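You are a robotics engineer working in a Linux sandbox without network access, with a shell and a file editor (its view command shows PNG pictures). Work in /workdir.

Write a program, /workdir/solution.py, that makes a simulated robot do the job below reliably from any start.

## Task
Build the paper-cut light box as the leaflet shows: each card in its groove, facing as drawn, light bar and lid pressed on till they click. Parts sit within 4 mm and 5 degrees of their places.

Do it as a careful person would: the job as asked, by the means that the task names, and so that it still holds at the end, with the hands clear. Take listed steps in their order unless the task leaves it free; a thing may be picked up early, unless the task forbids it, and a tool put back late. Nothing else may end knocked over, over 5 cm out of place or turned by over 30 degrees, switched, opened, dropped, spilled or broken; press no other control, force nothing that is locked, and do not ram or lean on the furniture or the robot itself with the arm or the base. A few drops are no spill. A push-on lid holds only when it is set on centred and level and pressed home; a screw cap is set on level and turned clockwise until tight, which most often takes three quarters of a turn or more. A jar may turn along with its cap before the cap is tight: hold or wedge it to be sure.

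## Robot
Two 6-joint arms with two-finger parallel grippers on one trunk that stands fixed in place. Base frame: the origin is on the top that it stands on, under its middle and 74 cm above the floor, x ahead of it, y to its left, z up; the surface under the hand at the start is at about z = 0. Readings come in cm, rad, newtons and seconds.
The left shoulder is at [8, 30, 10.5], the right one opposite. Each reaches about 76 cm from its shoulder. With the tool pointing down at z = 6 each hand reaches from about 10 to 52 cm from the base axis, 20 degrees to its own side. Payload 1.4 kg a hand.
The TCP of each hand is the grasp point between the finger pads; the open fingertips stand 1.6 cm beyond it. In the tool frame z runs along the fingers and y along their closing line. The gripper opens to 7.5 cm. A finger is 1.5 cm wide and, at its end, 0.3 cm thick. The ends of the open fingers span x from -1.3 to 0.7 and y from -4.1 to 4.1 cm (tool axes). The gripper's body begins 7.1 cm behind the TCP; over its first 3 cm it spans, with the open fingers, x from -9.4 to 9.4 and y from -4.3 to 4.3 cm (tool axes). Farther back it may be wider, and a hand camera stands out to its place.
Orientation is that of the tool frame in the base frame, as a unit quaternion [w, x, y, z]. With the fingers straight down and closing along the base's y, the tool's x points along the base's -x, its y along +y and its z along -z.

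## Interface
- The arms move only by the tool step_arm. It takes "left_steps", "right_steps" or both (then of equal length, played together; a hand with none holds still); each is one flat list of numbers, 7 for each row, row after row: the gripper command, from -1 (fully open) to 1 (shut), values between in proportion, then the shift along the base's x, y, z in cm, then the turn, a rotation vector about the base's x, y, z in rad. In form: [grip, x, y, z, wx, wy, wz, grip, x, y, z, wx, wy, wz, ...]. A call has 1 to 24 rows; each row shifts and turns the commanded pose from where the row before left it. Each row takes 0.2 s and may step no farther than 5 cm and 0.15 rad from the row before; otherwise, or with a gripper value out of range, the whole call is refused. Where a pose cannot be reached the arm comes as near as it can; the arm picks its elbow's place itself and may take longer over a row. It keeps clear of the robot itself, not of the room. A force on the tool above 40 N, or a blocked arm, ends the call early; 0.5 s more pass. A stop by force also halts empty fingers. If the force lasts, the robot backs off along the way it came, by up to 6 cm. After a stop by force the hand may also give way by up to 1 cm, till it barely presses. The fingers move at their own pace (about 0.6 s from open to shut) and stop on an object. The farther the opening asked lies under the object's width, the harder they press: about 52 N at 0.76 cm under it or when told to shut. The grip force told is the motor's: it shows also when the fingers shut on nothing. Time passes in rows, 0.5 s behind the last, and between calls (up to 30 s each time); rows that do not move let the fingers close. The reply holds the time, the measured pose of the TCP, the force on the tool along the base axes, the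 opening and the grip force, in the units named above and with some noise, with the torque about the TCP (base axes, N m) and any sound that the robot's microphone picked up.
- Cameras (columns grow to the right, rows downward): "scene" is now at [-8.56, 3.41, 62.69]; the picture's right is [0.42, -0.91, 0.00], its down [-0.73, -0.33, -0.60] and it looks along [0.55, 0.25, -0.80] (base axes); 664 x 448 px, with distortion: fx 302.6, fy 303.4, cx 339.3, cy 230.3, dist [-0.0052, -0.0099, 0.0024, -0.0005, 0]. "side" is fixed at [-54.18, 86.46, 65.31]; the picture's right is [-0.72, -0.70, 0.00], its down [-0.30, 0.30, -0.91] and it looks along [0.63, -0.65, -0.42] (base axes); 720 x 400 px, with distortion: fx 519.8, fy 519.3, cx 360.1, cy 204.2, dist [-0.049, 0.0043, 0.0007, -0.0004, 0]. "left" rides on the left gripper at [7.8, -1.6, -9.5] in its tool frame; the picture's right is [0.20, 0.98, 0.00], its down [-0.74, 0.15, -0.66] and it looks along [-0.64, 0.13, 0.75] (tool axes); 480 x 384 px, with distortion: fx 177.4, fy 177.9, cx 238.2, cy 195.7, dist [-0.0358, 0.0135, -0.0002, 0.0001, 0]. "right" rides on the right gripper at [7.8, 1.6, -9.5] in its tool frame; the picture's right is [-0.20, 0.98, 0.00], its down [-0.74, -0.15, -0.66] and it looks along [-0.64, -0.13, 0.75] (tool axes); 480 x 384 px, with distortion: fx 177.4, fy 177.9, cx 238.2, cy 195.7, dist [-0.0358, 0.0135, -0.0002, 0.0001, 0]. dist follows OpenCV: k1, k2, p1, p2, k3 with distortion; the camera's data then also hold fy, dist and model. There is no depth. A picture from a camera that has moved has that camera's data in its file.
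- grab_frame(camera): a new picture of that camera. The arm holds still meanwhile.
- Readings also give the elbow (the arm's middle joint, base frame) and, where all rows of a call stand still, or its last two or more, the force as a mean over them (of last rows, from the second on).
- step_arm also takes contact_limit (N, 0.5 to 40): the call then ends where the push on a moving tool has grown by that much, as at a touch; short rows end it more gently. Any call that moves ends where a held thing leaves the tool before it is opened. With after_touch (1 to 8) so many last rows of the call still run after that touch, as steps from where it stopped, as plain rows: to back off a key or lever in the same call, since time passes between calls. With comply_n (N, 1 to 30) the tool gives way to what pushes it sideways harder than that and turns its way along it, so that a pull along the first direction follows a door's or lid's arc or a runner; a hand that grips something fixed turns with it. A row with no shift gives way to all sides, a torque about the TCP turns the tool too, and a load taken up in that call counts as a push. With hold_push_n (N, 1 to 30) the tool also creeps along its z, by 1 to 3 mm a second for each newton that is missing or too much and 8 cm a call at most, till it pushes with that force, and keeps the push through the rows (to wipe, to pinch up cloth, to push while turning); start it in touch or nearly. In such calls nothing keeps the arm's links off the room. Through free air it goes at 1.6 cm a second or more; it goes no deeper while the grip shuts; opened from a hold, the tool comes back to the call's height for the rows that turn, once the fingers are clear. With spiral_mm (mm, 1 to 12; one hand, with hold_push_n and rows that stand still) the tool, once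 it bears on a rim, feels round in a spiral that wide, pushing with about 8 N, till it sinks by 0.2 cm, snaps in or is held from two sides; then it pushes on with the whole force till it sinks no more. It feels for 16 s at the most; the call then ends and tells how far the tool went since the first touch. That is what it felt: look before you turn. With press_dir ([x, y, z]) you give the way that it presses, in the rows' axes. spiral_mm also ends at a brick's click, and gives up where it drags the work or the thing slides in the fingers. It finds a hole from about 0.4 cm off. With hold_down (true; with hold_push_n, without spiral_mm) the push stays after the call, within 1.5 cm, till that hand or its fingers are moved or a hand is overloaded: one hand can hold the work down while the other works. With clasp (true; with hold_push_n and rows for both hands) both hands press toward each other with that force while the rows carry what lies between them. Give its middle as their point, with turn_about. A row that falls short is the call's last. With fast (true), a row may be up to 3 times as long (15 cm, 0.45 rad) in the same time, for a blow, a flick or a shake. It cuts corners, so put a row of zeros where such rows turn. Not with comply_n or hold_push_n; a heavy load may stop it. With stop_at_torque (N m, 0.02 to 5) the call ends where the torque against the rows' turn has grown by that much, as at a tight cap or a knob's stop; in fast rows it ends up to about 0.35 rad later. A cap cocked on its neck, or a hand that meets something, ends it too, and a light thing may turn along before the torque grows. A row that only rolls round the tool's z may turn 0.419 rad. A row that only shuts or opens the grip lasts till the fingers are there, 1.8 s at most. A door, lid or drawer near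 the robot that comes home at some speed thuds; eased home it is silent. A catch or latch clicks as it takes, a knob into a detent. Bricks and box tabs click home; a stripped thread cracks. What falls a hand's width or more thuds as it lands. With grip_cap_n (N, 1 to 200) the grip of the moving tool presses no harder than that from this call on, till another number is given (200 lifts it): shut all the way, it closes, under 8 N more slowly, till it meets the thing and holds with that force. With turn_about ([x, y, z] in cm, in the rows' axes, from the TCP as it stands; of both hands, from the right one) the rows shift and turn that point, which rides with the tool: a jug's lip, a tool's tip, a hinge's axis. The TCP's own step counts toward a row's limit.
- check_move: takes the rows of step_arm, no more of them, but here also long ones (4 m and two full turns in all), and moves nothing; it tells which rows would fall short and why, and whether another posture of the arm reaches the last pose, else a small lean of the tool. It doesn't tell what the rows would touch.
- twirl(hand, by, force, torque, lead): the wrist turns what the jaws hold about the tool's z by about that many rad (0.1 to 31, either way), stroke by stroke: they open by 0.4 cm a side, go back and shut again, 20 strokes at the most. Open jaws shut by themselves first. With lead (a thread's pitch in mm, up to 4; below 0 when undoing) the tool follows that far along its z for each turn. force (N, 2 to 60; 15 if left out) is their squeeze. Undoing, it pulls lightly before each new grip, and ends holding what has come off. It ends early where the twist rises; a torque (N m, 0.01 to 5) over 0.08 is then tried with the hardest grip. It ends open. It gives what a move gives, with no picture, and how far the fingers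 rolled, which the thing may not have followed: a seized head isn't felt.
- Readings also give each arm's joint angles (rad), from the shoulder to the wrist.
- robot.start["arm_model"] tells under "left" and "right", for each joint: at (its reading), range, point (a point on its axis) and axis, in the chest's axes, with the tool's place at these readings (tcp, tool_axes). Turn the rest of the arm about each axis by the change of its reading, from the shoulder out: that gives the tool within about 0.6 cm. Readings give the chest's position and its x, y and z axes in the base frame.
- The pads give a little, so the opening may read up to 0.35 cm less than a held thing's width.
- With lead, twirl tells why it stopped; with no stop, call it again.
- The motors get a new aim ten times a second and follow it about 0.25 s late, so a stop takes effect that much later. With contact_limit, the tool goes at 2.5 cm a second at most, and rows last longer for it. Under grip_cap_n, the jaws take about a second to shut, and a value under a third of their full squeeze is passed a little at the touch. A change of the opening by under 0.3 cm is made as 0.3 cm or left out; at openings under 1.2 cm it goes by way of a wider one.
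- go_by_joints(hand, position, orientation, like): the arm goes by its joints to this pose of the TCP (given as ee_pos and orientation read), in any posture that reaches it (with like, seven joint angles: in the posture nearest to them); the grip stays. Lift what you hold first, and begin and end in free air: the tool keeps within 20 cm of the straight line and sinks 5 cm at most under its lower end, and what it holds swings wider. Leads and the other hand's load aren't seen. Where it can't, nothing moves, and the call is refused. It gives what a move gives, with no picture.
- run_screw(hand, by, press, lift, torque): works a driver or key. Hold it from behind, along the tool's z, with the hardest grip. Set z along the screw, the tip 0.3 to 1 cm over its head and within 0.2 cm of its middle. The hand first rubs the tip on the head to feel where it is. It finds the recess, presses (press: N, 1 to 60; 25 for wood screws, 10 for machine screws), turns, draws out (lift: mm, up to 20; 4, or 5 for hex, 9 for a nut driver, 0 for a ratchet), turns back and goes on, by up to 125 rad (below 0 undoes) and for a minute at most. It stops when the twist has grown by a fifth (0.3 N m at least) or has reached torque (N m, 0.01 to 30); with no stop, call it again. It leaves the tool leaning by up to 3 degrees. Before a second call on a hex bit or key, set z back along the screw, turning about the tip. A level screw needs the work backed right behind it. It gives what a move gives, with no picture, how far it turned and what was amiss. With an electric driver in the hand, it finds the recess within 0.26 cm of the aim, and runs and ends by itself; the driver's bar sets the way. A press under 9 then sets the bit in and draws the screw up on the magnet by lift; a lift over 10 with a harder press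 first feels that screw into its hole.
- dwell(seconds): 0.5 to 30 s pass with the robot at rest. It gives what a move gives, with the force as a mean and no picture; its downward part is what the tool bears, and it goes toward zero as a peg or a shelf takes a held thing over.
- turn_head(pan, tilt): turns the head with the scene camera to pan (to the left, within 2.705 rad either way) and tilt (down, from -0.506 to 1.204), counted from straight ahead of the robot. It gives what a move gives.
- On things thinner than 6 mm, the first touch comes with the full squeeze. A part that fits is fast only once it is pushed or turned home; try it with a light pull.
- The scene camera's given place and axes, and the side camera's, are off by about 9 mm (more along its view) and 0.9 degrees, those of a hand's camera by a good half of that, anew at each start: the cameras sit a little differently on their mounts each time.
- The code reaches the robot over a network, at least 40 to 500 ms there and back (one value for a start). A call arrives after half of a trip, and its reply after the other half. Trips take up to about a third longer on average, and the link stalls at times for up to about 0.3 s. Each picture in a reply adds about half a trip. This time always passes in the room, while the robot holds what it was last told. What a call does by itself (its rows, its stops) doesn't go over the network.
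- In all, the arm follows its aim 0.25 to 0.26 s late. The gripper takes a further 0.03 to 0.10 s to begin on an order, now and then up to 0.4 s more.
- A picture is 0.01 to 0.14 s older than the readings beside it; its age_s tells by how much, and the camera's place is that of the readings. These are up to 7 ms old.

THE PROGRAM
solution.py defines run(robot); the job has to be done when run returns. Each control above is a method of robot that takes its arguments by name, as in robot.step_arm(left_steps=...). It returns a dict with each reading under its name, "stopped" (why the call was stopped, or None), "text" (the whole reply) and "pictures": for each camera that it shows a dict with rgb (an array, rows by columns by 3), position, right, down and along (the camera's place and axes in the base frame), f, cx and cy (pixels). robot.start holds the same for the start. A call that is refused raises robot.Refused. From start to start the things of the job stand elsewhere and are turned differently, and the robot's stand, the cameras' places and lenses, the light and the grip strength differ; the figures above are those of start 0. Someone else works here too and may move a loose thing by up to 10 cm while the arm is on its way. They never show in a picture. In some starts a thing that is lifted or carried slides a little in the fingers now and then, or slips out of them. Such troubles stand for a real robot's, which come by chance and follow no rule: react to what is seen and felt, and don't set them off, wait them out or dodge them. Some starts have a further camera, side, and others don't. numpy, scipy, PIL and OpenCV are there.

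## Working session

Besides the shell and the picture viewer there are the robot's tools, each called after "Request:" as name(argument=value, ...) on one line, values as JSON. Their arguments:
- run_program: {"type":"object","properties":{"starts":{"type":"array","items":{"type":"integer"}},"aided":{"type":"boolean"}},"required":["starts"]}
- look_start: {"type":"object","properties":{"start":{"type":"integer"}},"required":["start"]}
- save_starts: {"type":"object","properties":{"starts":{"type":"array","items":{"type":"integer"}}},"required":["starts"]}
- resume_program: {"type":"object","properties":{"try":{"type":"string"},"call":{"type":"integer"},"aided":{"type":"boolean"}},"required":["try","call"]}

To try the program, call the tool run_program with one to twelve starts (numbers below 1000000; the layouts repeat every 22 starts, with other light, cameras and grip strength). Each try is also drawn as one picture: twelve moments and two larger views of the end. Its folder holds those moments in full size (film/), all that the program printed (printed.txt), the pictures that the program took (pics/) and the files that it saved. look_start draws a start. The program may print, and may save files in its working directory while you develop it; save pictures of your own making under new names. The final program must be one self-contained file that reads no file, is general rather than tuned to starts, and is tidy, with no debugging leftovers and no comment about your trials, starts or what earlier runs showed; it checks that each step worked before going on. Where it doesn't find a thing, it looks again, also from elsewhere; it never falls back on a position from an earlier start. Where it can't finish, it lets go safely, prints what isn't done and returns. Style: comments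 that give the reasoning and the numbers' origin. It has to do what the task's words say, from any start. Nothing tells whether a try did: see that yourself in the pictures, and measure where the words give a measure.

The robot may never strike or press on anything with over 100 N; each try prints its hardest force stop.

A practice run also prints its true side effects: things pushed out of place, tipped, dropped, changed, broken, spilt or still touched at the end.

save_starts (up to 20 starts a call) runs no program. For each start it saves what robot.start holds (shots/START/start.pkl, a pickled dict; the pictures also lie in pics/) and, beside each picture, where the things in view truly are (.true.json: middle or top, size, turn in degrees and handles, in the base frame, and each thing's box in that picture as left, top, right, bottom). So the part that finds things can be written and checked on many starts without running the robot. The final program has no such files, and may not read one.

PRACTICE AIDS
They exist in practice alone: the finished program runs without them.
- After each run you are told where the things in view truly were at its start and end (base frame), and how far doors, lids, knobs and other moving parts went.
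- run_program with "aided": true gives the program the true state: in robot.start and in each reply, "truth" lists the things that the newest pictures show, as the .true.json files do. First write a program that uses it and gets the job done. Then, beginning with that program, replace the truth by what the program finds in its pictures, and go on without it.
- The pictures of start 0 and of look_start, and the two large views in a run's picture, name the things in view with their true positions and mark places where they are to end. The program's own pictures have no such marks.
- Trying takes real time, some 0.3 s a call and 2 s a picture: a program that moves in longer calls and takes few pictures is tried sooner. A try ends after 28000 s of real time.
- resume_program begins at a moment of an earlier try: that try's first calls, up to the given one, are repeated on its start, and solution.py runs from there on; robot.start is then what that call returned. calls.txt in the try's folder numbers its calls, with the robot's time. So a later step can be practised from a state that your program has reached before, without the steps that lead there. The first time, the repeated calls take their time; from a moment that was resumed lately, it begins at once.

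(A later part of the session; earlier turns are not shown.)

```bash
cd /workdir && cat > src/a_geom.py <<'EOF'
"""Build the paper-cut light box: light bar, seven cards from back to front, lid.

The arms are read several degrees and millimetres off, while a card has about
1 mm of play in the case. So nothing is placed by the readings alone. Models of
the kit's parts are fitted to the edges in the pictures, and one Kalman filter
keeps the parts' places together with the errors of the arms and cameras. Each
part is lined up over its seat by these fits, lowered, and looked at again.

Units are cm, rad and N, unless degrees are named. A pose is a 4 x 4 matrix.
"""
import itertools

import cv2
import numpy as np
from scipy.spatial import ConvexHull
from scipy.spatial.transform import Rotation

X, Y, Z = np.eye(3)


class Trouble(Exception):
    """A step did not work; the text says what was seen."""


# ------------------------------------------------------------------ geometry

def rot(vector):
    return cv2.Rodrigues(np.asarray(vector, float))[0]


def rotvec(R):
    return Rotation.from_matrix(R).as_rotvec()


def pose(position=(0, 0, 0), R=np.eye(3)):
    T = np.eye(4)
    T[:3, :3], T[:3, 3] = R, position
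    return T


def turn(axis, degrees):
    return pose(R=rot(axis * np.radians(degrees)))


def inv(T):
    return pose(-T[:3, :3].T @ T[:3, 3], T[:3, :3].T)


def xf(T, points):
    return np.asarray(points, float) @ T[:3, :3].T + T[:3, 3]


def nudge(twist):
    """The pose for a shift (first three numbers) and a rotation vector."""
    return pose(twist[:3], rot(twist[3:]))


def gap(A, B):
    """The twist, in A's axes, that leads from pose A to pose B."""
    D = inv(A) @ B
    return np.concatenate([D[:3, 3], rotvec(D[:3, :3])])


def between(A, B, share):
    return A @ nudge(gap(A, B) * share)


def norm(v):
    return np.linalg.norm(v, axis=-1)


def unit(v):
    return v / (norm(v)[..., None] + 1e-12)


def squared_up(axes):
    """The rotation whose columns are these slightly rounded axes."""
    return Rotation.from_matrix(np.array(axes, float).T).as_matrix()


def spread(cm, degrees):
    """Standard deviations of a twist; each argument is one number or three."""
    return np.concatenate([np.ones(3) * cm, np.ones(3) * np.radians(degrees)])


def corners(low, high):
    return np.array(list(itertools.product(*zip(low, high))), float)


def skin(low, high, step):
    """Points on the faces of a box, at most a step apart."""
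    axes = [np.linspace(a, b, int(np.ceil((b - a) / step)) + 1) for a, b in zip(low, high)]
    points = np.array(list(itertools.product(*axes)))
    return points[(np.isclose(points, low) | np.isclose(points, high)).any(1)]


def hull_planes(solids):
    """The face planes of convex solids, padded to one array."""
    faces = [np.unique(ConvexHull(s).equations.round(5), axis=0) for s in solids]
    most = max(map(len, faces))
    return np.array([f[np.arange(most) % len(f)] for f in faces])


def hidden(points, eye, planes, grown):
    """Which points lie behind one of the solids, each grown by so many cm."""
    start = np.einsum('skc,nc->nsk', planes[..., :3], points) + planes[..., 3] - grown
    rise = planes[..., :3] @ eye + planes[..., 3] - grown - start
    cut = -start / np.where(np.abs(rise) < 1e-9, 1e-9, rise)
    enter = np.where(rise <= -1e-9, cut, 0).max(-1)
    leave = np.where(rise > -1e-9, cut, 1).min(-1)
    return (np.maximum(enter, 0) < np.minimum(leave, 1)).any(-1)


EOF
cat > src/b_shapes.py <<'EOF'
# ------------------------------------------------------------ shapes of the kit
# All measures are the kit's own, taken from rectified close-up pictures.

class Shape:
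    """A rigid thing: convex solids that hide what is behind, and edges to fit.

    An edge is (start, end, normal of face 1, normal of face 2, shade, crease).
    Shade is +1 where face 1 is the brighter side, -1 where the thing is darker
    than its background, and 0 where that is open. An edge counts only where it
    lies on the outline, unless it is a crease that shows between its own faces.
    """

    def __init__(self, solids, edges, tint=None, step=0.3):
        self.planes = hull_planes(solids)
        self.low, self.high = np.vstack(solids).min(0), np.vstack(solids).max(0)
        self.tint = None if tint is None else chroma(np.array(tint, float))
        rows = []
        for number, (a, b, first, second, shade, crease) in enumerate(edges):
            a, b = np.array(a, float), np.array(b, float)
            count = max(1, round(norm(b - a) / step))
            rows += [(a + (b - a) * (i + 0.5) / count, unit(b - a), first, second, shade, crease, number)
                     for i in range(count)]
        (self.point, self.along, self.first, self.second,
         self.shade, self.crease, self.edge) = map(np.array, zip(*rows))


def chroma(rgb):
    """Colour without brightness; the offset calms the grain of dark pixels."""
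    log = np.log(rgb + 20.0)
    return log - log.mean(-1, keepdims=True)


def box_edges(low, high, top_shade=0, top_crease=False, foot=True):
    """The edges of a box, or without the four at its foot."""
    edges = []
    for first, second, along in ((2, 0, 1), (2, 1, 0), (0, 1, 2)):
        for i, j in itertools.product((0, 1), repeat=2):
            a, b = np.array(low, float), np.array(high, float)
            a[first] = b[first] = (low, high)[i][first]
            a[second] = b[second] = (low, high)[j][second]
            top = first == 2 and i == 1
            if foot or top or along == 2:
                edges.append((a, b, np.eye(3)[first] * (2 * i - 1), np.eye(3)[second] * (2 * j - 1),
                              top_shade * top, top_crease and top))
    return edges


# The case's axes: origin in the middle of its foot, x from the window to the
# back wall, z up. The other parts' axes are parallel to these once in place.
CASE_X, CASE_Y, RIM, WALL = 6.7, 7.5, 10.6, 0.4
INNER_X, INNER_Y, RIB_Y = CASE_X - WALL, CASE_Y - WALL, 6.6
GROOVES = [2.1 - 1.3 * i for i in range(7)]        # x, from back to front
GROOVE_HALF, MOUTH_HALF, MOUTH_DEPTH = 0.14, 0.35, 0.6
WINDOW_Y, WINDOW_LOW, WINDOW_HIGH = 6.25, 1.2, 9.2
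CASE_WALLS = [((-CASE_X, INNER_Y, 0), (CASE_X, CASE_Y, RIM)),
              ((-CASE_X, -CASE_Y, 0), (CASE_X, -INNER_Y, RIM)),
              ((INNER_X, -CASE_Y, 0), (CASE_X, CASE_Y, RIM)),
              ((-CASE_X, -CASE_Y, WINDOW_HIGH), (-INNER_X, CASE_Y, RIM)),
              ((-CASE_X, -CASE_Y, 0), (-INNER_X, CASE_Y, WINDOW_LOW)),
              ((-CASE_X, WINDOW_Y, 0), (-INNER_X, CASE_Y, RIM)),
              ((-CASE_X, -CASE_Y, 0), (-INNER_X, -WINDOW_Y, RIM)),
              ((-CASE_X, RIB_Y, 0), (2.6, CASE_Y, RIM)),
              ((-CASE_X, -CASE_Y, 0), (2.6, -RIB_Y, RIM))]


def case_shape():
    """Light comes from above, so rim and ribs are brighter than what is beside them."""
    edges = box_edges((-CASE_X, -CASE_Y, 0.8), (CASE_X, CASE_Y, RIM), 1, True, foot=False)
    for s in (-1, 1):
        edges.append(((s * INNER_X, -RIB_Y, RIM), (s * INNER_X, RIB_Y, RIM), Z, -s * X, 1, True))
        edges.append(((2.7, s * INNER_Y, RIM), (INNER_X, s * INNER_Y, RIM), Z, -s * Y, 1, True))
        for x in GROOVES:
            for side in (-1, 1) if x > GROOVES[-1] else (1,):
                lip = x + side * GROOVE_HALF
                edges.append(((lip, s * RIB_Y, 3), (lip, s * RIB_Y, RIM - 1), -s * Y, -side * X, 1, True))
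        for x, face in ((-CASE_X, -X), (-INNER_X, X)):
            edges.append(((x, s * WINDOW_Y, WINDOW_LOW), (x, s * WINDOW_Y, WINDOW_HIGH), face, -s * Y, 0, False))
    for x, face in ((-CASE_X, -X), (-INNER_X, X)):
        edges.append(((x, -WINDOW_Y, WINDOW_HIGH), (x, WINDOW_Y, WINDOW_HIGH), face, -Z, 0, False))
    return Shape([corners(*wall) for wall in CASE_WALLS], edges)


def finger_shape(side, g=(0.4, 0.25, 0.35, 0.75, 0.4, 2.4, -0.55, -4.2, 1.65)):
    """A finger in the tool's axes with the jaws shut: a plate that thickens from
    0.25 cm at the tip, straight on the camera's side and slanted on the other."""
    tip, knee, root = (g[0], side * g[1], g[8]), (g[2], side * g[3], -0.9), (g[4], side * g[5], -5)
    heel, back = (g[6], 0, g[8]), (g[7], 0, -3.7)
    edges = [(tip, knee, X, side * Y, -1, True), (knee, root, X, side * Y, -1, True),
             (heel, back, -side * Y, -X, -1, True)]
    solids = [np.vstack([corners((-0.55, 0, 1.65), tip), corners((-2.3, 0, -0.9), knee)]),
              np.vstack([corners((-2.3, 0, -0.9), knee), corners((-5.5, 0, -5), root)]),
              np.vstack([corners((-5.5, 0, -5), root), corners((-9.4, 0, -7), (0.5, side * 2.4, -7))])]
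    return Shape(solids, edges, step=0.15)


CASE = case_shape()
FINGERS = {side: finger_shape(side) for side in (-1, 1)}


EOF
cat > src/c_vision.py <<'EOF'
# ------------------------------------------------------------------- pictures

class View:
    """One picture with its lens."""

    def __init__(self, picture):
        self.rgb = np.asarray(picture['rgb'])
        self.image = cv2.GaussianBlur(self.rgb.astype(np.float32), (0, 0), 0.5)
        self.size = np.array(self.rgb.shape[1::-1])
        self.focal = np.array([picture['f'], picture.get('fy', picture['f'])])
        self.centre = np.array([picture['cx'], picture['cy']])
        self.dist = np.array(picture.get('dist', np.zeros(5)), float)
        self.told = pose(picture['position'], squared_up([picture[k] for k in ('right', 'down', 'along')]))

    def pixels(self, points):
        """Where points, given in the camera's axes, show (OpenCV's lens model)."""
        depth = np.maximum(points[..., 2], 0.3)
        x, y = np.clip(points[..., 0] / depth, -1.6, 1.6), np.clip(points[..., 1] / depth, -1.6, 1.6)
        k1, k2, p1, p2, k3 = self.dist
        r2 = x * x + y * y
        radial = 1 + r2 * (k1 + r2 * (k2 + r2 * k3))
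        return np.stack([x * radial + 2 * p1 * x * y + p2 * (r2 + 2 * x * x),
                         y * radial + 2 * p2 * x * y + p1 * (r2 + 2 * y * y)], -1) * self.focal + self.centre

    def shows(self, points):
        uv = self.pixels(points)
        return (points[..., 2] > 1) & (uv > 2).all(-1) & (uv < self.size - 3).all(-1)

    def colours(self, uv):
        uv = uv.astype(np.float32)
        return cv2.remap(self.image, uv[..., 0], uv[..., 1], cv2.INTER_LINEAR, borderMode=cv2.BORDER_REPLICATE)


class Outline:
    """A shape's visible edge points at pose M (camera's axes), and for each the
    places across the edge where the picture has a fitting step in colour."""

    def __init__(self, view, shape, M, blockers):
        eye = inv(M)[:3, 3]
        sight = unit(eye - shape.point)
        first, second = (sight * shape.first).sum(1) > 0, (sight * shape.second).sum(1) > 0
        keep = np.flatnonzero(((first != second) | (first & shape.crease)) & view.shows(xf(M, shape.point)))
        keep = keep[~hidden(shape.point[keep], eye, shape.planes, -0.02)]
        for B, planes, grown in blockers:
            keep = keep[~hidden(xf(inv(B) @ M, shape.point[keep]), inv(B)[:3, 3], planes, grown)]
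        self.view, self.shape, self.keep, self.M = view, shape, keep, M
        points = shape.point[keep]
        self.uv = view.pixels(xf(M, points))

        def slope(direction):
            return (view.pixels(xf(M, points + 1e-3 * direction)) - self.uv) * 1e3

        # The normal in the picture points onto face 1, or onto the thing.
        stretch = slope(shape.along[keep])
        self.tangent = unit(stretch)
        self.normal = self.tangent[:, ::-1] * [1, -1]
        inward = slope(-np.where(first[keep, None], shape.second[keep], shape.first[keep]))
        self.normal *= np.where((inward * self.normal).sum(1) < 0, -1, 1)[:, None]
        self.shade = np.where(first[keep], shape.shade[keep], np.minimum(shape.shade[keep], 0))
        by_shift = np.stack([(slope(axis) * self.normal).sum(1) for axis in np.eye(3)], 1)
        self.J = np.hstack([by_shift, np.cross(points, by_shift)])
        # Besides their own scatter (0.35 px), the points of an edge share an error
        # from blur (0.2 px) and from the model (0.15 mm), which no number of them averages out.
        fellows = np.bincount(shape.edge[keep], minlength=1)[shape.edge[keep]]
        self.weight = 1 / (0.35 ** 2 + fellows * (0.2 ** 2 + (0.015 * norm(by_shift)) ** 2))
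        self.share = np.minimum(norm(stretch), 8)
        self.share /= self.share.sum() + 1e-9

    def scan(self, reach):
        across = np.arange(-reach - 2, reach + 2.1, 0.5)
        line = self.uv[:, None] + across[:, None] * self.normal[:, None]
        colour = sum(self.view.colours(line + k * self.tangent[:, None]) for k in (-1, 0, 1)) / 3
        step = colour[:, 4:-2] - colour[:, 2:-4]
        size = norm(step) * (step.sum(-1) * self.shade[:, None] >= 0)
        before, peak, after = size[:, :-2], size[:, 1:-1], size[:, 2:]
        strength = np.where((peak >= before) & (peak > after), peak ** 1.5 / (peak ** 1.5 + 14 ** 1.5), 0)
        if self.shape.tint is not None:
            # Stepping onto the thing, the colour has to come nearer to its own.
            off = norm(chroma(colour) - self.shape.tint)
            strength *= np.clip(0.6 + (off[:, 1:-7] - off[:, 7:-1]) / 0.25, 0.1, 1)
        place = across[4:-4] + 0.25 * (before - after) / np.minimum(before - 2 * peak + after, -1e-6)
        best = np.argsort(-strength, axis=1)[:, :max(3, int(reach) // 2)]
        self.reach, self.profile = reach, strength.astype(np.float32)
        self.place, self.strength = np.take_along_axis(place, best, 1), np.take_along_axis(strength, best, 1)
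        self.place[self.strength == 0] = 0

    def rough_support(self, twists, width):
        """A quick score for very many twists: how near the points come to any step."""
        wide = cv2.dilate(self.profile, np.ones((1, 2 * round(width) + 1)))
        wide = cv2.blur(wide, (2 * round(2 * width) + 1, 1))
        wide[:, [0, -1]] = 0
        column = np.clip(np.rint((twists @ self.J.T + self.reach) * 2).astype(int), 0, wide.shape[1] - 1)
        return wide[np.arange(len(wide)), column] @ self.share

    def nearest(self, twists, width):
        """For each twist and point: the best step within about `width` px, and its worth."""
        miss = self.place - (twists @ self.J.T)[..., None]
        worth = self.strength * np.exp(-0.5 * (miss / width) ** 2)
        return self.place[np.arange(len(self.place)), worth.argmax(-1)], worth.max(-1)

    def pull(self, twists, widths, prior, offset):
        """Reweighted least squares from each twist, with ever less tolerance."""
        for width in widths:
            place, worth = self.nearest(twists, width)
            weighted = (worth * self.weight / max(1, width ** 2))[..., None] * self.J
            push = np.einsum('knc,kn->kc', weighted, place) - prior @ offset
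            twists = np.linalg.solve(weighted.transpose(0, 2, 1) @ self.J + prior, push[..., None])[..., 0]
        return twists


class Fit:
    """A pose M of a shape in a camera's axes, and what the picture says about it."""

    def __init__(self, outline):
        place, worth = (a[0] for a in outline.nearest(np.zeros((1, 6)), 0.8))
        weighted = outline.J.T * worth * outline.weight
        self.M, self.outline, self.worth, self.miss = outline.M, outline, worth, place
        self.information, self.push = weighted @ outline.J, weighted @ place
        self.support = float(worth @ outline.share)


def fit_shape(view, shape, expected, covariance, blockers):
    """Fit a shape near its expected pose. Gives None where too little of it shows."""
    prior = np.linalg.inv(covariance + np.diag(spread(0.003, 0.01) ** 2))
    dice = np.random.default_rng(0)

    def outline_at(M, reach):
        outline = Outline(view, shape, M, blockers)
        if len(outline.keep) < 12:
            return None
        if reach is None:
            outline.doubt = np.sqrt(np.percentile(((outline.J @ covariance) * outline.J).sum(1), 85))
            reach = int(np.clip(3 * outline.doubt + 2, 3, 45))
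        outline.scan(reach)
        return outline

    def merit(support, twist):
        # A tenth more of the edges found outweighs about 3.5 standard deviations.
        return 60 * support - 0.5 * np.einsum('...a,ab,...b->...', twist, prior, twist)

    wide = outline_at(expected, None)
    if wide is None:
        return None
    twists = dice.multivariate_normal(np.zeros(6), 1.5 * covariance, 6000 if wide.doubt > 3 else 600,
                                      check_valid='ignore')
    twists[0] = 0
    width = float(np.clip(wide.doubt / 3, 1, 4))
    twists = twists[np.argsort(-wide.rough_support(twists, width))[:30]]
    twists = wide.pull(twists, np.geomspace(1.5 * width, 1, 7), prior, np.zeros(6))
    twists = twists[np.argsort(-merit(wide.nearest(twists, 1)[1] @ wide.share, twists))]
    fits, tried = [], []
    for twist in twists:
        if len(tried) == 4 or any(np.abs(wide.J @ (twist - other)).max() < 1.5 for other in tried):
            continue
        tried.append(twist)
        outline = outline_at(expected @ nudge(twist), 6)
        for widths in ((min(width, 2.5), 1.2, 1), (1, 0.8, 0.8)):
            if outline is not None:
                better = outline.pull(np.zeros((1, 6)), widths, prior, gap(expected, outline.M))[0]
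                outline = outline_at(outline.M @ nudge(better), 3)
        if outline is not None:
            fits.append(Fit(outline))
    return max(fits, key=lambda fit: merit(fit.support, gap(expected, fit.M)), default=None)


class Belief:
    """A Kalman filter over named poses and vectors; a pose varies by a twist in its own axes."""

    def __init__(self):
        self.value, self.rows, self.covariance = {}, {}, np.zeros((0, 0))

    def __getitem__(self, name):
        return self.value[name]

    def set(self, name, value, deviations):
        """Start afresh on one entry, unrelated to the others."""
        if name not in self.rows:
            self.rows[name] = len(self.covariance) + np.arange(len(deviations))
            self.covariance = np.pad(self.covariance, (0, len(deviations)))
        self.value[name] = value
        self.covariance[self.rows[name], :] = self.covariance[:, self.rows[name]] = 0
        self.loosen(name, deviations)

    def loosen(self, name, deviations):
        self.covariance[self.rows[name], self.rows[name]] += np.square(deviations)

    def fade(self, name, kept, deviations):
        """Let a vector drift back toward zero with these long-run deviations."""
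        scale = np.ones(len(self.covariance))
        scale[self.rows[name]] = kept
        self.value[name] = self.value[name] * kept
        self.covariance *= np.outer(scale, scale)
        self.loosen(name, deviations * np.sqrt(1 - kept ** 2))

    def rewrite(self, name, place):
        """Replace a pose by a function of the state, as when a part changes hands."""
        change = np.eye(len(self.covariance))
        change[self.rows[name]] = self.slope(place, self.value)
        self.value[name] = place(self.value)
        self.covariance = change @ self.covariance @ change.T

    @staticmethod
    def shifted(value, step):
        return value @ nudge(step) if value.ndim == 2 else value + step

    def slope(self, place, state):
        base, slope = place(state), np.zeros((6, len(self.covariance)))
        for name, rows in self.rows.items():
            def probe(step):
                return place({**state, name: self.shifted(state[name], 1e-4 * step)})
            if not np.array_equal(probe(np.ones(len(rows))), base):
                slope[:, rows] = np.transpose([gap(base, probe(step)) * 1e4 for step in np.eye(len(rows))])
        return slope

    def doubt(self, place):
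        """The covariance of the pose that `place` makes of the state."""
        slope = self.slope(place, self.value)
        return slope @ self.covariance @ slope.T

    def absorb(self, place, fit):
        """Take in a fit of the pose `place`, linearising anew three times."""
        step, state = np.zeros(len(self.covariance)), self.value
        for _ in range(3):
            slope = self.slope(place, state)
            cross = self.covariance @ slope.T
            gain = cross @ np.linalg.inv(np.eye(6) + fit.information @ slope @ cross)
            step = gain @ (fit.push - fit.information @ (gap(fit.M, place(state)) - slope @ step))
            state = {name: self.shifted(self.value[name], step[rows]) for name, rows in self.rows.items()}
        self.covariance -= gain @ fit.information @ cross.T
        self.value, self.covariance = state, (self.covariance + self.covariance.T) / 2


EOF
cat > dev.py <<'EOF'
import sys,pickle,json,glob,time,os
for f in sorted(glob.glob('/workdir/src/[a-y]_*.py')): exec(compile(open(f).read(),f,'exec'))
np.set_printoptions(precision=2,suppress=True,linewidth=200)
def loadpic(f):
    f=f.replace('.png','')
    d=json.load(open(f+'.json')); d['rgb']=cv2.imread(f+'.png')[:,:,::-1].copy(); return d
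def load(f): return View(loadpic(f))
def draw(v,fits,sc=2,im=None):
    if im is None: im=cv2.resize(v.rgb[:,:,::-1],None,fx=sc,fy=sc,interpolation=cv2.INTER_CUBIC)
    for f in fits:
        if f is None: continue
        for u,w in zip(f.outline.uv,f.worth): cv2.circle(im,tuple(((u+.5)*sc*16-8).astype(int)),14,(0,255,0) if w>.35 else (0,0,255),-1,cv2.LINE_AA,4)
    return im
def tile(ims,cols):
    H=max(i.shape[0] for i in ims);W=max(i.shape[1] for i in ims); M=np.zeros((-(-len(ims)//cols)*H,cols*W,3),np.uint8)
    for k,i in enumerate(ims): M[k//cols*H:k//cols*H+i.shape[0],k%cols*W:k%cols*W+i.shape[1]]=i
    return M
def ortho(v,M,o,a,b,ra,rb,ppc=60,gain=1.0):
    s=np.arange(ra[0],ra[1],1/ppc); t=np.arange(rb[1],rb[0],-1/ppc)
    P=np.array(o,float)+s[None,:,None]*a+t[:,None,None]*b
    uv=v.pixels(xf(M,P)).astype(np.float32)
    im=cv2.remap(v.rgb[:,:,::-1],uv[...,0],uv[...,1],cv2.INTER_CUBIC)
    im=(255*(im/255.)**(1/gain)).astype(np.uint8)
    for i in range(int(np.ceil(ra[0])),int(ra[1])+1):
        x=int(round((i-ra[0])*ppc)); cv2.putText(im,str(i),(x-6,12),0,.4,(0,255,255))
        for j in range(int(np.ceil(rb[0])),int(rb[1])+1):
            y=int(round((rb[1]-j)*ppc)); cv2.drawMarker(im,(x,y),(0,0,255),0,6)
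            if i==int(np.ceil(ra[0])): cv2.putText(im,str(j),(2,y-2),0,.4,(0,255,255))
    return im
def tw(t): return np.r_[t[:3],np.degrees(t[3:])]
EOF
cat > t6.py <<'EOF'
exec(open('dev.py').read())
MOUNT={'left':pose([7.8,-1.65,-9.55],squared_up([[.2,.98,0],[-.74,.15,-.66],[-.64,.13,.75]])),'right':pose([7.8,1.65,-9.55],squared_up([[-.2,.98,0],[-.74,-.15,-.66],[-.64,-.13,.75]]))}
groups=[]
for s in range(0,40):
    for h in('left','right'):
        g=[(load(f'shots/{s}/pics/000_{h}'),7.5)]
        if s==10:
            P='runs/005_start10/pics/'
            g+=[(load(P+n+'_'+h),o) for n,o in zip(('003','006','008') if h=='left' else ('049','052','055'),(7.5,3.79,1.9))]
        groups.append([h,g,None])
def jaws(g,o):
    E=[];S=[]
    a,b=finger_shape(-1,g),finger_shape(1,g)
    import copy; c=copy.copy(a)
    for k in 'along first second shade crease'.split(): setattr(c,k,np.concatenate([getattr(a,k),getattr(b,k)]))
    c.point=np.vstack([a.point-o/2*Y,b.point+o/2*Y]); c.edge=np.r_[a.edge,b.edge+3]
    c.planes=hull_planes([corners((90,90,90),(91,91,91))])
    return c
g=np.array((0.4, 0.25, 0.35, 0.75, 0.4, 2.4, -0.55, -4.2, 1.65)); g0=g.copy()
sd=spread(.35,.5)
for it in range(4):
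    Hs=np.diag(1/np.array([.1,.1,.1,.3,.1,.3,.3,.5,.02])**2); bs=Hs@(g0-g); res=[];ims=[];sup=[];er=[]
    for G in groups:
        h,views,_=G; b=Belief(); b.set('m',MOUNT[h],sd); place=lambda s:inv(s['m']); fits=[]
        for v,o in views:
            f=fit_shape(v,jaws(g,o),place(b.value),b.doubt(place),[]); b.absorb(place,f); fits.append(f)
        sup.append(fits[0].support); res.append(tw(gap(MOUNT[h],b['m']))); ims.append(draw(views[0][0],fits[:1],2)[280:620,130:830])
        if fits[0].support<.5: continue
        H=np.zeros((15,15));B=np.zeros(15); H[:6,:6]=np.diag(1/sd**2); B[:6]=-gap(MOUNT[h],b['m'])/sd**2
        A=b.slope(place,b.value)
        for (v,o),f in zip(views,fits):
            O=f.outline; sh=O.shape; Jg=[]
            for e in np.eye(9):
                p2=jaws(g+1e-5*e,o).point[O.keep]; Jg.append(((v.pixels(xf(f.M,p2))-O.uv)*O.normal).sum(1)*1e5)
            J=np.c_[O.J@A,np.array(Jg).T]; w=f.worth*O.weight; r=f.miss-O.J@gap(f.M,place(b.value))
            H+=J.T@(J*w[:,None]);B+=J.T@(w*r)
            er.append([np.sum((r*f.worth)[sh.edge[O.keep]==i])/(f.worth[sh.edge[O.keep]==i].sum()+.01) for i in range(6)])
        K=H[6:,:6]@np.linalg.inv(H[:6,:6]); Hs+=H[6:,6:]-K@H[:6,6:]; bs+=B[6:]-K@B[:6]
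    g=g+np.linalg.solve(Hs,bs); res=np.array(res)
    print(g,'mean',res.mean(0),'sd',res.std(0),'sup',np.percentile(sup,[0,5,50]),np.mean(er,0),np.std(er,0))
o=np.argsort(sup); cv2.imwrite('v/a.png',tile([ims[i] for i in list(o[:4])+list(o[40:42])],2))
EOF
time python3 t6.py
```

```text
[ 0.6   0.24  0.59  0.7   0.64  2.32 -0.61 -4.51  1.65] mean [ 0.02  0.12  0.06 -0.48  0.04  0.07] sd [0.28 0.3  0.52 0.17 0.2  0.23] sup [0.65 0.67 0.75] [-0.2   0.16 -0.07 -0.17  0.13 -0.07] [0.2  0.19 0.33 0.21 0.18 0.3 ]
[ 0.63  0.23  0.61  0.68  0.66  2.31 -0.66 -4.57  1.65] mean [ 0.02 -0.05  0.22 -0.04  0.04  0.07] sd [0.29 0.29 0.53 0.19 0.19 0.25] sup [0.75 0.77 0.82] [-0.07  0.07  0.05 -0.05  0.05  0.04] [0.1  0.11 0.18 0.11 0.12 0.15]
[ 0.63  0.23  0.61  0.68  0.67  2.3  -0.68 -4.56  1.65] mean [ 0.02 -0.06  0.26  0.04  0.05  0.07] sd [0.29 0.29 0.53 0.19 0.19 0.26] sup [0.77 0.78 0.82] [-0.05  0.05  0.06 -0.03  0.03  0.05] [0.09 0.11 0.15 0.1  0.12 0.13]
[ 0.63  0.23  0.62  0.67  0.67  2.29 -0.69 -4.56  1.65] mean [ 0.02 -0.06  0.27  0.04  0.05  0.07] sd [0.29 0.29 0.53 0.19 0.18 0.26] sup [0.76 0.78 0.82] [-0.05  0.05  0.06 -0.03  0.03  0.05] [0.09 0.12 0.15 0.1  0.12 0.13]
real	0m18.436s
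user	0m33.745s
sys	0m1.651s
```

View /workdir/v/a.png

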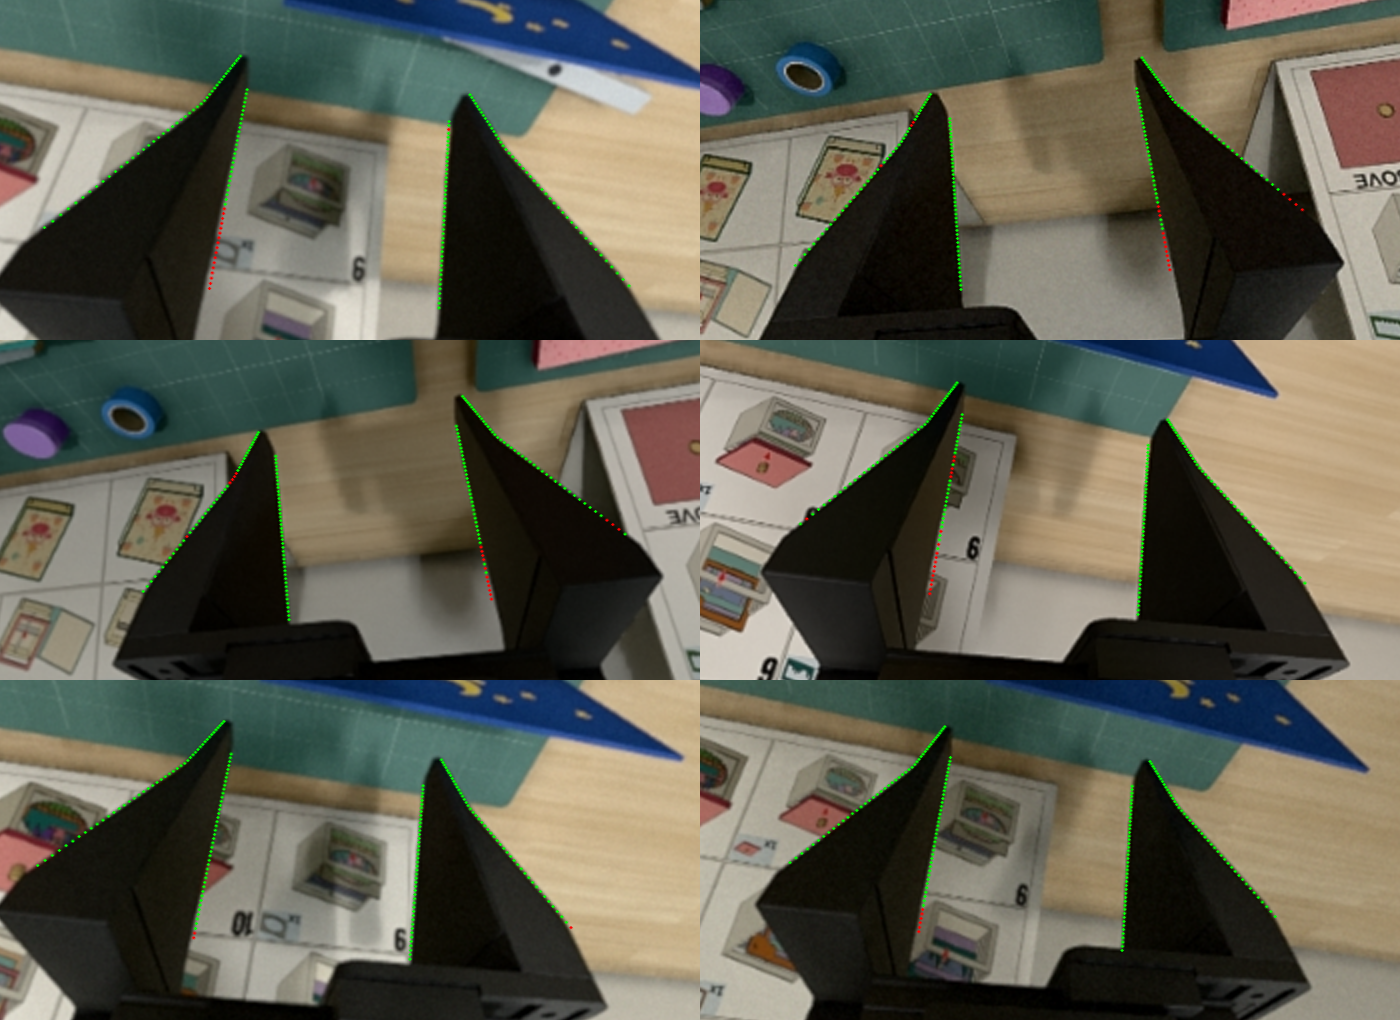

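```bash
cd /workdir && ls && ls src && cat src/a_geom.py src/b_shapes.py
```

```text
cams005.pkl
dev.py
dev0.py
fit0.py
mont.py
pics
runs
shots
solution.py
src
start0
t1.py
t2.py
t3.py
t4.py
t5.py
t6.py
v
a_geom.py
b_shapes.py
c_vision.py
e1.py
e2.py
e3.py
exp.py
kin.py
vis0.py
"""Build the paper-cut light box: light bar, seven cards from back to front, lid.

The arms are read several degrees and millimetres off, while a card has about
1 mm of play in the case. So nothing is placed by the readings alone. Models of
the kit's parts are fitted to the edges in the pictures, and one Kalman filter
keeps the parts' places together with the errors of the arms and cameras. Each
part is lined up over its seat by these fits, lowered, and looked at again.

Units are cm, rad and N, unless degrees are named. A pose is a 4 x 4 matrix.
"""
import itertools

import cv2
import numpy as np
from scipy.spatial import ConvexHull
from scipy.spatial.transform import Rotation

X, Y, Z = np.eye(3)


class Trouble(Exception):
    """A step did not work; the text says what was seen."""


# ------------------------------------------------------------------ geometry

def rot(vector):
    return cv2.Rodrigues(np.asarray(vector, float))[0]


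def rotvec(R):
    return Rotation.from_matrix(R).as_rotvec()


def pose(position=(0, 0, 0), R=np.eye(3)):
    T = np.eye(4)
    T[:3, :3], T[:3, 3] = R, position
    return T


def turn(axis, degrees):
    return pose(R=rot(axis * np.radians(degrees)))


def inv(T):
    return pose(-T[:3, :3].T @ T[:3, 3], T[:3, :3].T)


def xf(T, points):
    return np.asarray(points, float) @ T[:3, :3].T + T[:3, 3]


def nudge(twist):
    """The pose for a shift (first three numbers) and a rotation vector."""
    return pose(twist[:3], rot(twist[3:]))


def gap(A, B):
    """The twist, in A's axes, that leads from pose A to pose B."""
    D = inv(A) @ B
    return np.concatenate([D[:3, 3], rotvec(D[:3, :3])])


def between(A, B, share):
    return A @ nudge(gap(A, B) * share)


def norm(v):
    return np.linalg.norm(v, axis=-1)


def unit(v):
    return v / (norm(v)[..., None] + 1e-12)


def squared_up(axes):
    """The rotation whose columns are these slightly rounded axes."""
    return Rotation.from_matrix(np.array(axes, float).T).as_matrix()


def spread(cm, degrees):
    """Standard deviations of a twist; each argument is one number or three."""
    return np.concatenate([np.ones(3) * cm, np.ones(3) * np.radians(degrees)])


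def corners(low, high):
    return np.array(list(itertools.product(*zip(low, high))), float)


def skin(low, high, step):
    """Points on the faces of a box, at most a step apart."""
    axes = [np.linspace(a, b, int(np.ceil((b - a) / step)) + 1) for a, b in zip(low, high)]
    points = np.array(list(itertools.product(*axes)))
    return points[(np.isclose(points, low) | np.isclose(points, high)).any(1)]


def hull_planes(solids):
    """The face planes of convex solids, padded to one array."""
    faces = [np.unique(ConvexHull(s).equations.round(5), axis=0) for s in solids]
    most = max(map(len, faces))
    return np.array([f[np.arange(most) % len(f)] for f in faces])


def hidden(points, eye, planes, grown):
    """Which points lie behind one of the solids, each grown by so many cm."""
    start = np.einsum('skc,nc->nsk', planes[..., :3], points) + planes[..., 3] - grown
    rise = planes[..., :3] @ eye + planes[..., 3] - grown - start
    cut = -start / np.where(np.abs(rise) < 1e-9, 1e-9, rise)
    enter = np.where(rise <= -1e-9, cut, 0).max(-1)
    leave = np.where(rise > -1e-9, cut, 1).min(-1)
    return (np.maximum(enter, 0) < np.minimum(leave, 1)).any(-1)


# ------------------------------------------------------------ shapes of the kit
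# All measures are the kit's own, taken from rectified close-up pictures.

class Shape:
    """A rigid thing: convex solids that hide what is behind, and edges to fit.

    An edge is (start, end, normal of face 1, normal of face 2, shade, crease).
    Shade is +1 where face 1 is the brighter side, -1 where the thing is darker
    than its background, and 0 where that is open. An edge counts only where it
    lies on the outline, unless it is a crease that shows between its own faces.
    """

    def __init__(self, solids, edges, tint=None, step=0.3):
        self.planes = hull_planes(solids)
        self.low, self.high = np.vstack(solids).min(0), np.vstack(solids).max(0)
        self.tint = None if tint is None else chroma(np.array(tint, float))
        rows = []
        for number, (a, b, first, second, shade, crease) in enumerate(edges):
            a, b = np.array(a, float), np.array(b, float)
            count = max(1, round(norm(b - a) / step))
            rows += [(a + (b - a) * (i + 0.5) / count, unit(b - a), first, second, shade, crease, number)
                     for i in range(count)]
        (self.point, self.along, self.first, self.second,
         self.shade, self.crease, self.edge) = map(np.array, zip(*rows))


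def chroma(rgb):
    """Colour without brightness; the offset calms the grain of dark pixels."""
    log = np.log(rgb + 20.0)
    return log - log.mean(-1, keepdims=True)


def box_edges(low, high, top_shade=0, top_crease=False, foot=True):
    """The edges of a box, or without the four at its foot."""
    edges = []
    for first, second, along in ((2, 0, 1), (2, 1, 0), (0, 1, 2)):
        for i, j in itertools.product((0, 1), repeat=2):
            a, b = np.array(low, float), np.array(high, float)
            a[first] = b[first] = (low, high)[i][first]
            a[second] = b[second] = (low, high)[j][second]
            top = first == 2 and i == 1
            if foot or top or along == 2:
                edges.append((a, b, np.eye(3)[first] * (2 * i - 1), np.eye(3)[second] * (2 * j - 1),
                              top_shade * top, top_crease and top))
    return edges


# The case's axes: origin in the middle of its foot, x from the window to the
# back wall, z up. The other parts' axes are parallel to these once in place.
CASE_X, CASE_Y, RIM, WALL = 6.7, 7.5, 10.6, 0.4
INNER_X, INNER_Y, RIB_Y = CASE_X - WALL, CASE_Y - WALL, 6.6
GROOVES = [2.1 - 1.3 * i for i in range(7)]        # x, from back to front
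GROOVE_HALF, MOUTH_HALF, MOUTH_DEPTH = 0.14, 0.35, 0.6
WINDOW_Y, WINDOW_LOW, WINDOW_HIGH = 6.25, 1.2, 9.2
CASE_WALLS = [((-CASE_X, INNER_Y, 0), (CASE_X, CASE_Y, RIM)),
              ((-CASE_X, -CASE_Y, 0), (CASE_X, -INNER_Y, RIM)),
              ((INNER_X, -CASE_Y, 0), (CASE_X, CASE_Y, RIM)),
              ((-CASE_X, -CASE_Y, WINDOW_HIGH), (-INNER_X, CASE_Y, RIM)),
              ((-CASE_X, -CASE_Y, 0), (-INNER_X, CASE_Y, WINDOW_LOW)),
              ((-CASE_X, WINDOW_Y, 0), (-INNER_X, CASE_Y, RIM)),
              ((-CASE_X, -CASE_Y, 0), (-INNER_X, -WINDOW_Y, RIM)),
              ((-CASE_X, RIB_Y, 0), (2.6, CASE_Y, RIM)),
              ((-CASE_X, -CASE_Y, 0), (2.6, -RIB_Y, RIM))]


def case_shape():
    """Light comes from above, so rim and ribs are brighter than what is beside them."""
    edges = box_edges((-CASE_X, -CASE_Y, 0.8), (CASE_X, CASE_Y, RIM), 1, True, foot=False)
    for s in (-1, 1):
        edges.append(((s * INNER_X, -RIB_Y, RIM), (s * INNER_X, RIB_Y, RIM), Z, -s * X, 1, True))
        edges.append(((2.7, s * INNER_Y, RIM), (INNER_X, s * INNER_Y, RIM), Z, -s * Y, 1, True))
        for x in GROOVES:
            for side in (-1, 1) if x > GROOVES[-1] else (1,):
                lip = x + side * GROOVE_HALF
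                edges.append(((lip, s * RIB_Y, 3), (lip, s * RIB_Y, RIM - 1), -s * Y, -side * X, 1, True))
        for x, face in ((-CASE_X, -X), (-INNER_X, X)):
            edges.append(((x, s * WINDOW_Y, WINDOW_LOW), (x, s * WINDOW_Y, WINDOW_HIGH), face, -s * Y, 0, False))
    for x, face in ((-CASE_X, -X), (-INNER_X, X)):
        edges.append(((x, -WINDOW_Y, WINDOW_HIGH), (x, WINDOW_Y, WINDOW_HIGH), face, -Z, 0, False))
    return Shape([corners(*wall) for wall in CASE_WALLS], edges)


def finger_shape(side, g=(0.4, 0.25, 0.35, 0.75, 0.4, 2.4, -0.55, -4.2, 1.65)):
    """A finger in the tool's axes with the jaws shut: a plate that thickens from
    0.25 cm at the tip, straight on the camera's side and slanted on the other."""
    tip, knee, root = (g[0], side * g[1], g[8]), (g[2], side * g[3], -0.9), (g[4], side * g[5], -5)
    heel, back = (g[6], 0, g[8]), (g[7], 0, -3.7)
    edges = [(tip, knee, X, side * Y, -1, True), (knee, root, X, side * Y, -1, True),
             (heel, back, -side * Y, -X, -1, True)]
    solids = [np.vstack([corners((-0.55, 0, 1.65), tip), corners((-2.3, 0, -0.9), knee)]),
              np.vstack([corners((-2.3, 0, -0.9), knee), corners((-5.5, 0, -5), root)]),
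              np.vstack([corners((-5.5, 0, -5), root), corners((-9.4, 0, -7), (0.5, side * 2.4, -7))])]
    return Shape(solids, edges, step=0.15)


CASE = case_shape()
FINGERS = {side: finger_shape(side) for side in (-1, 1)}
```

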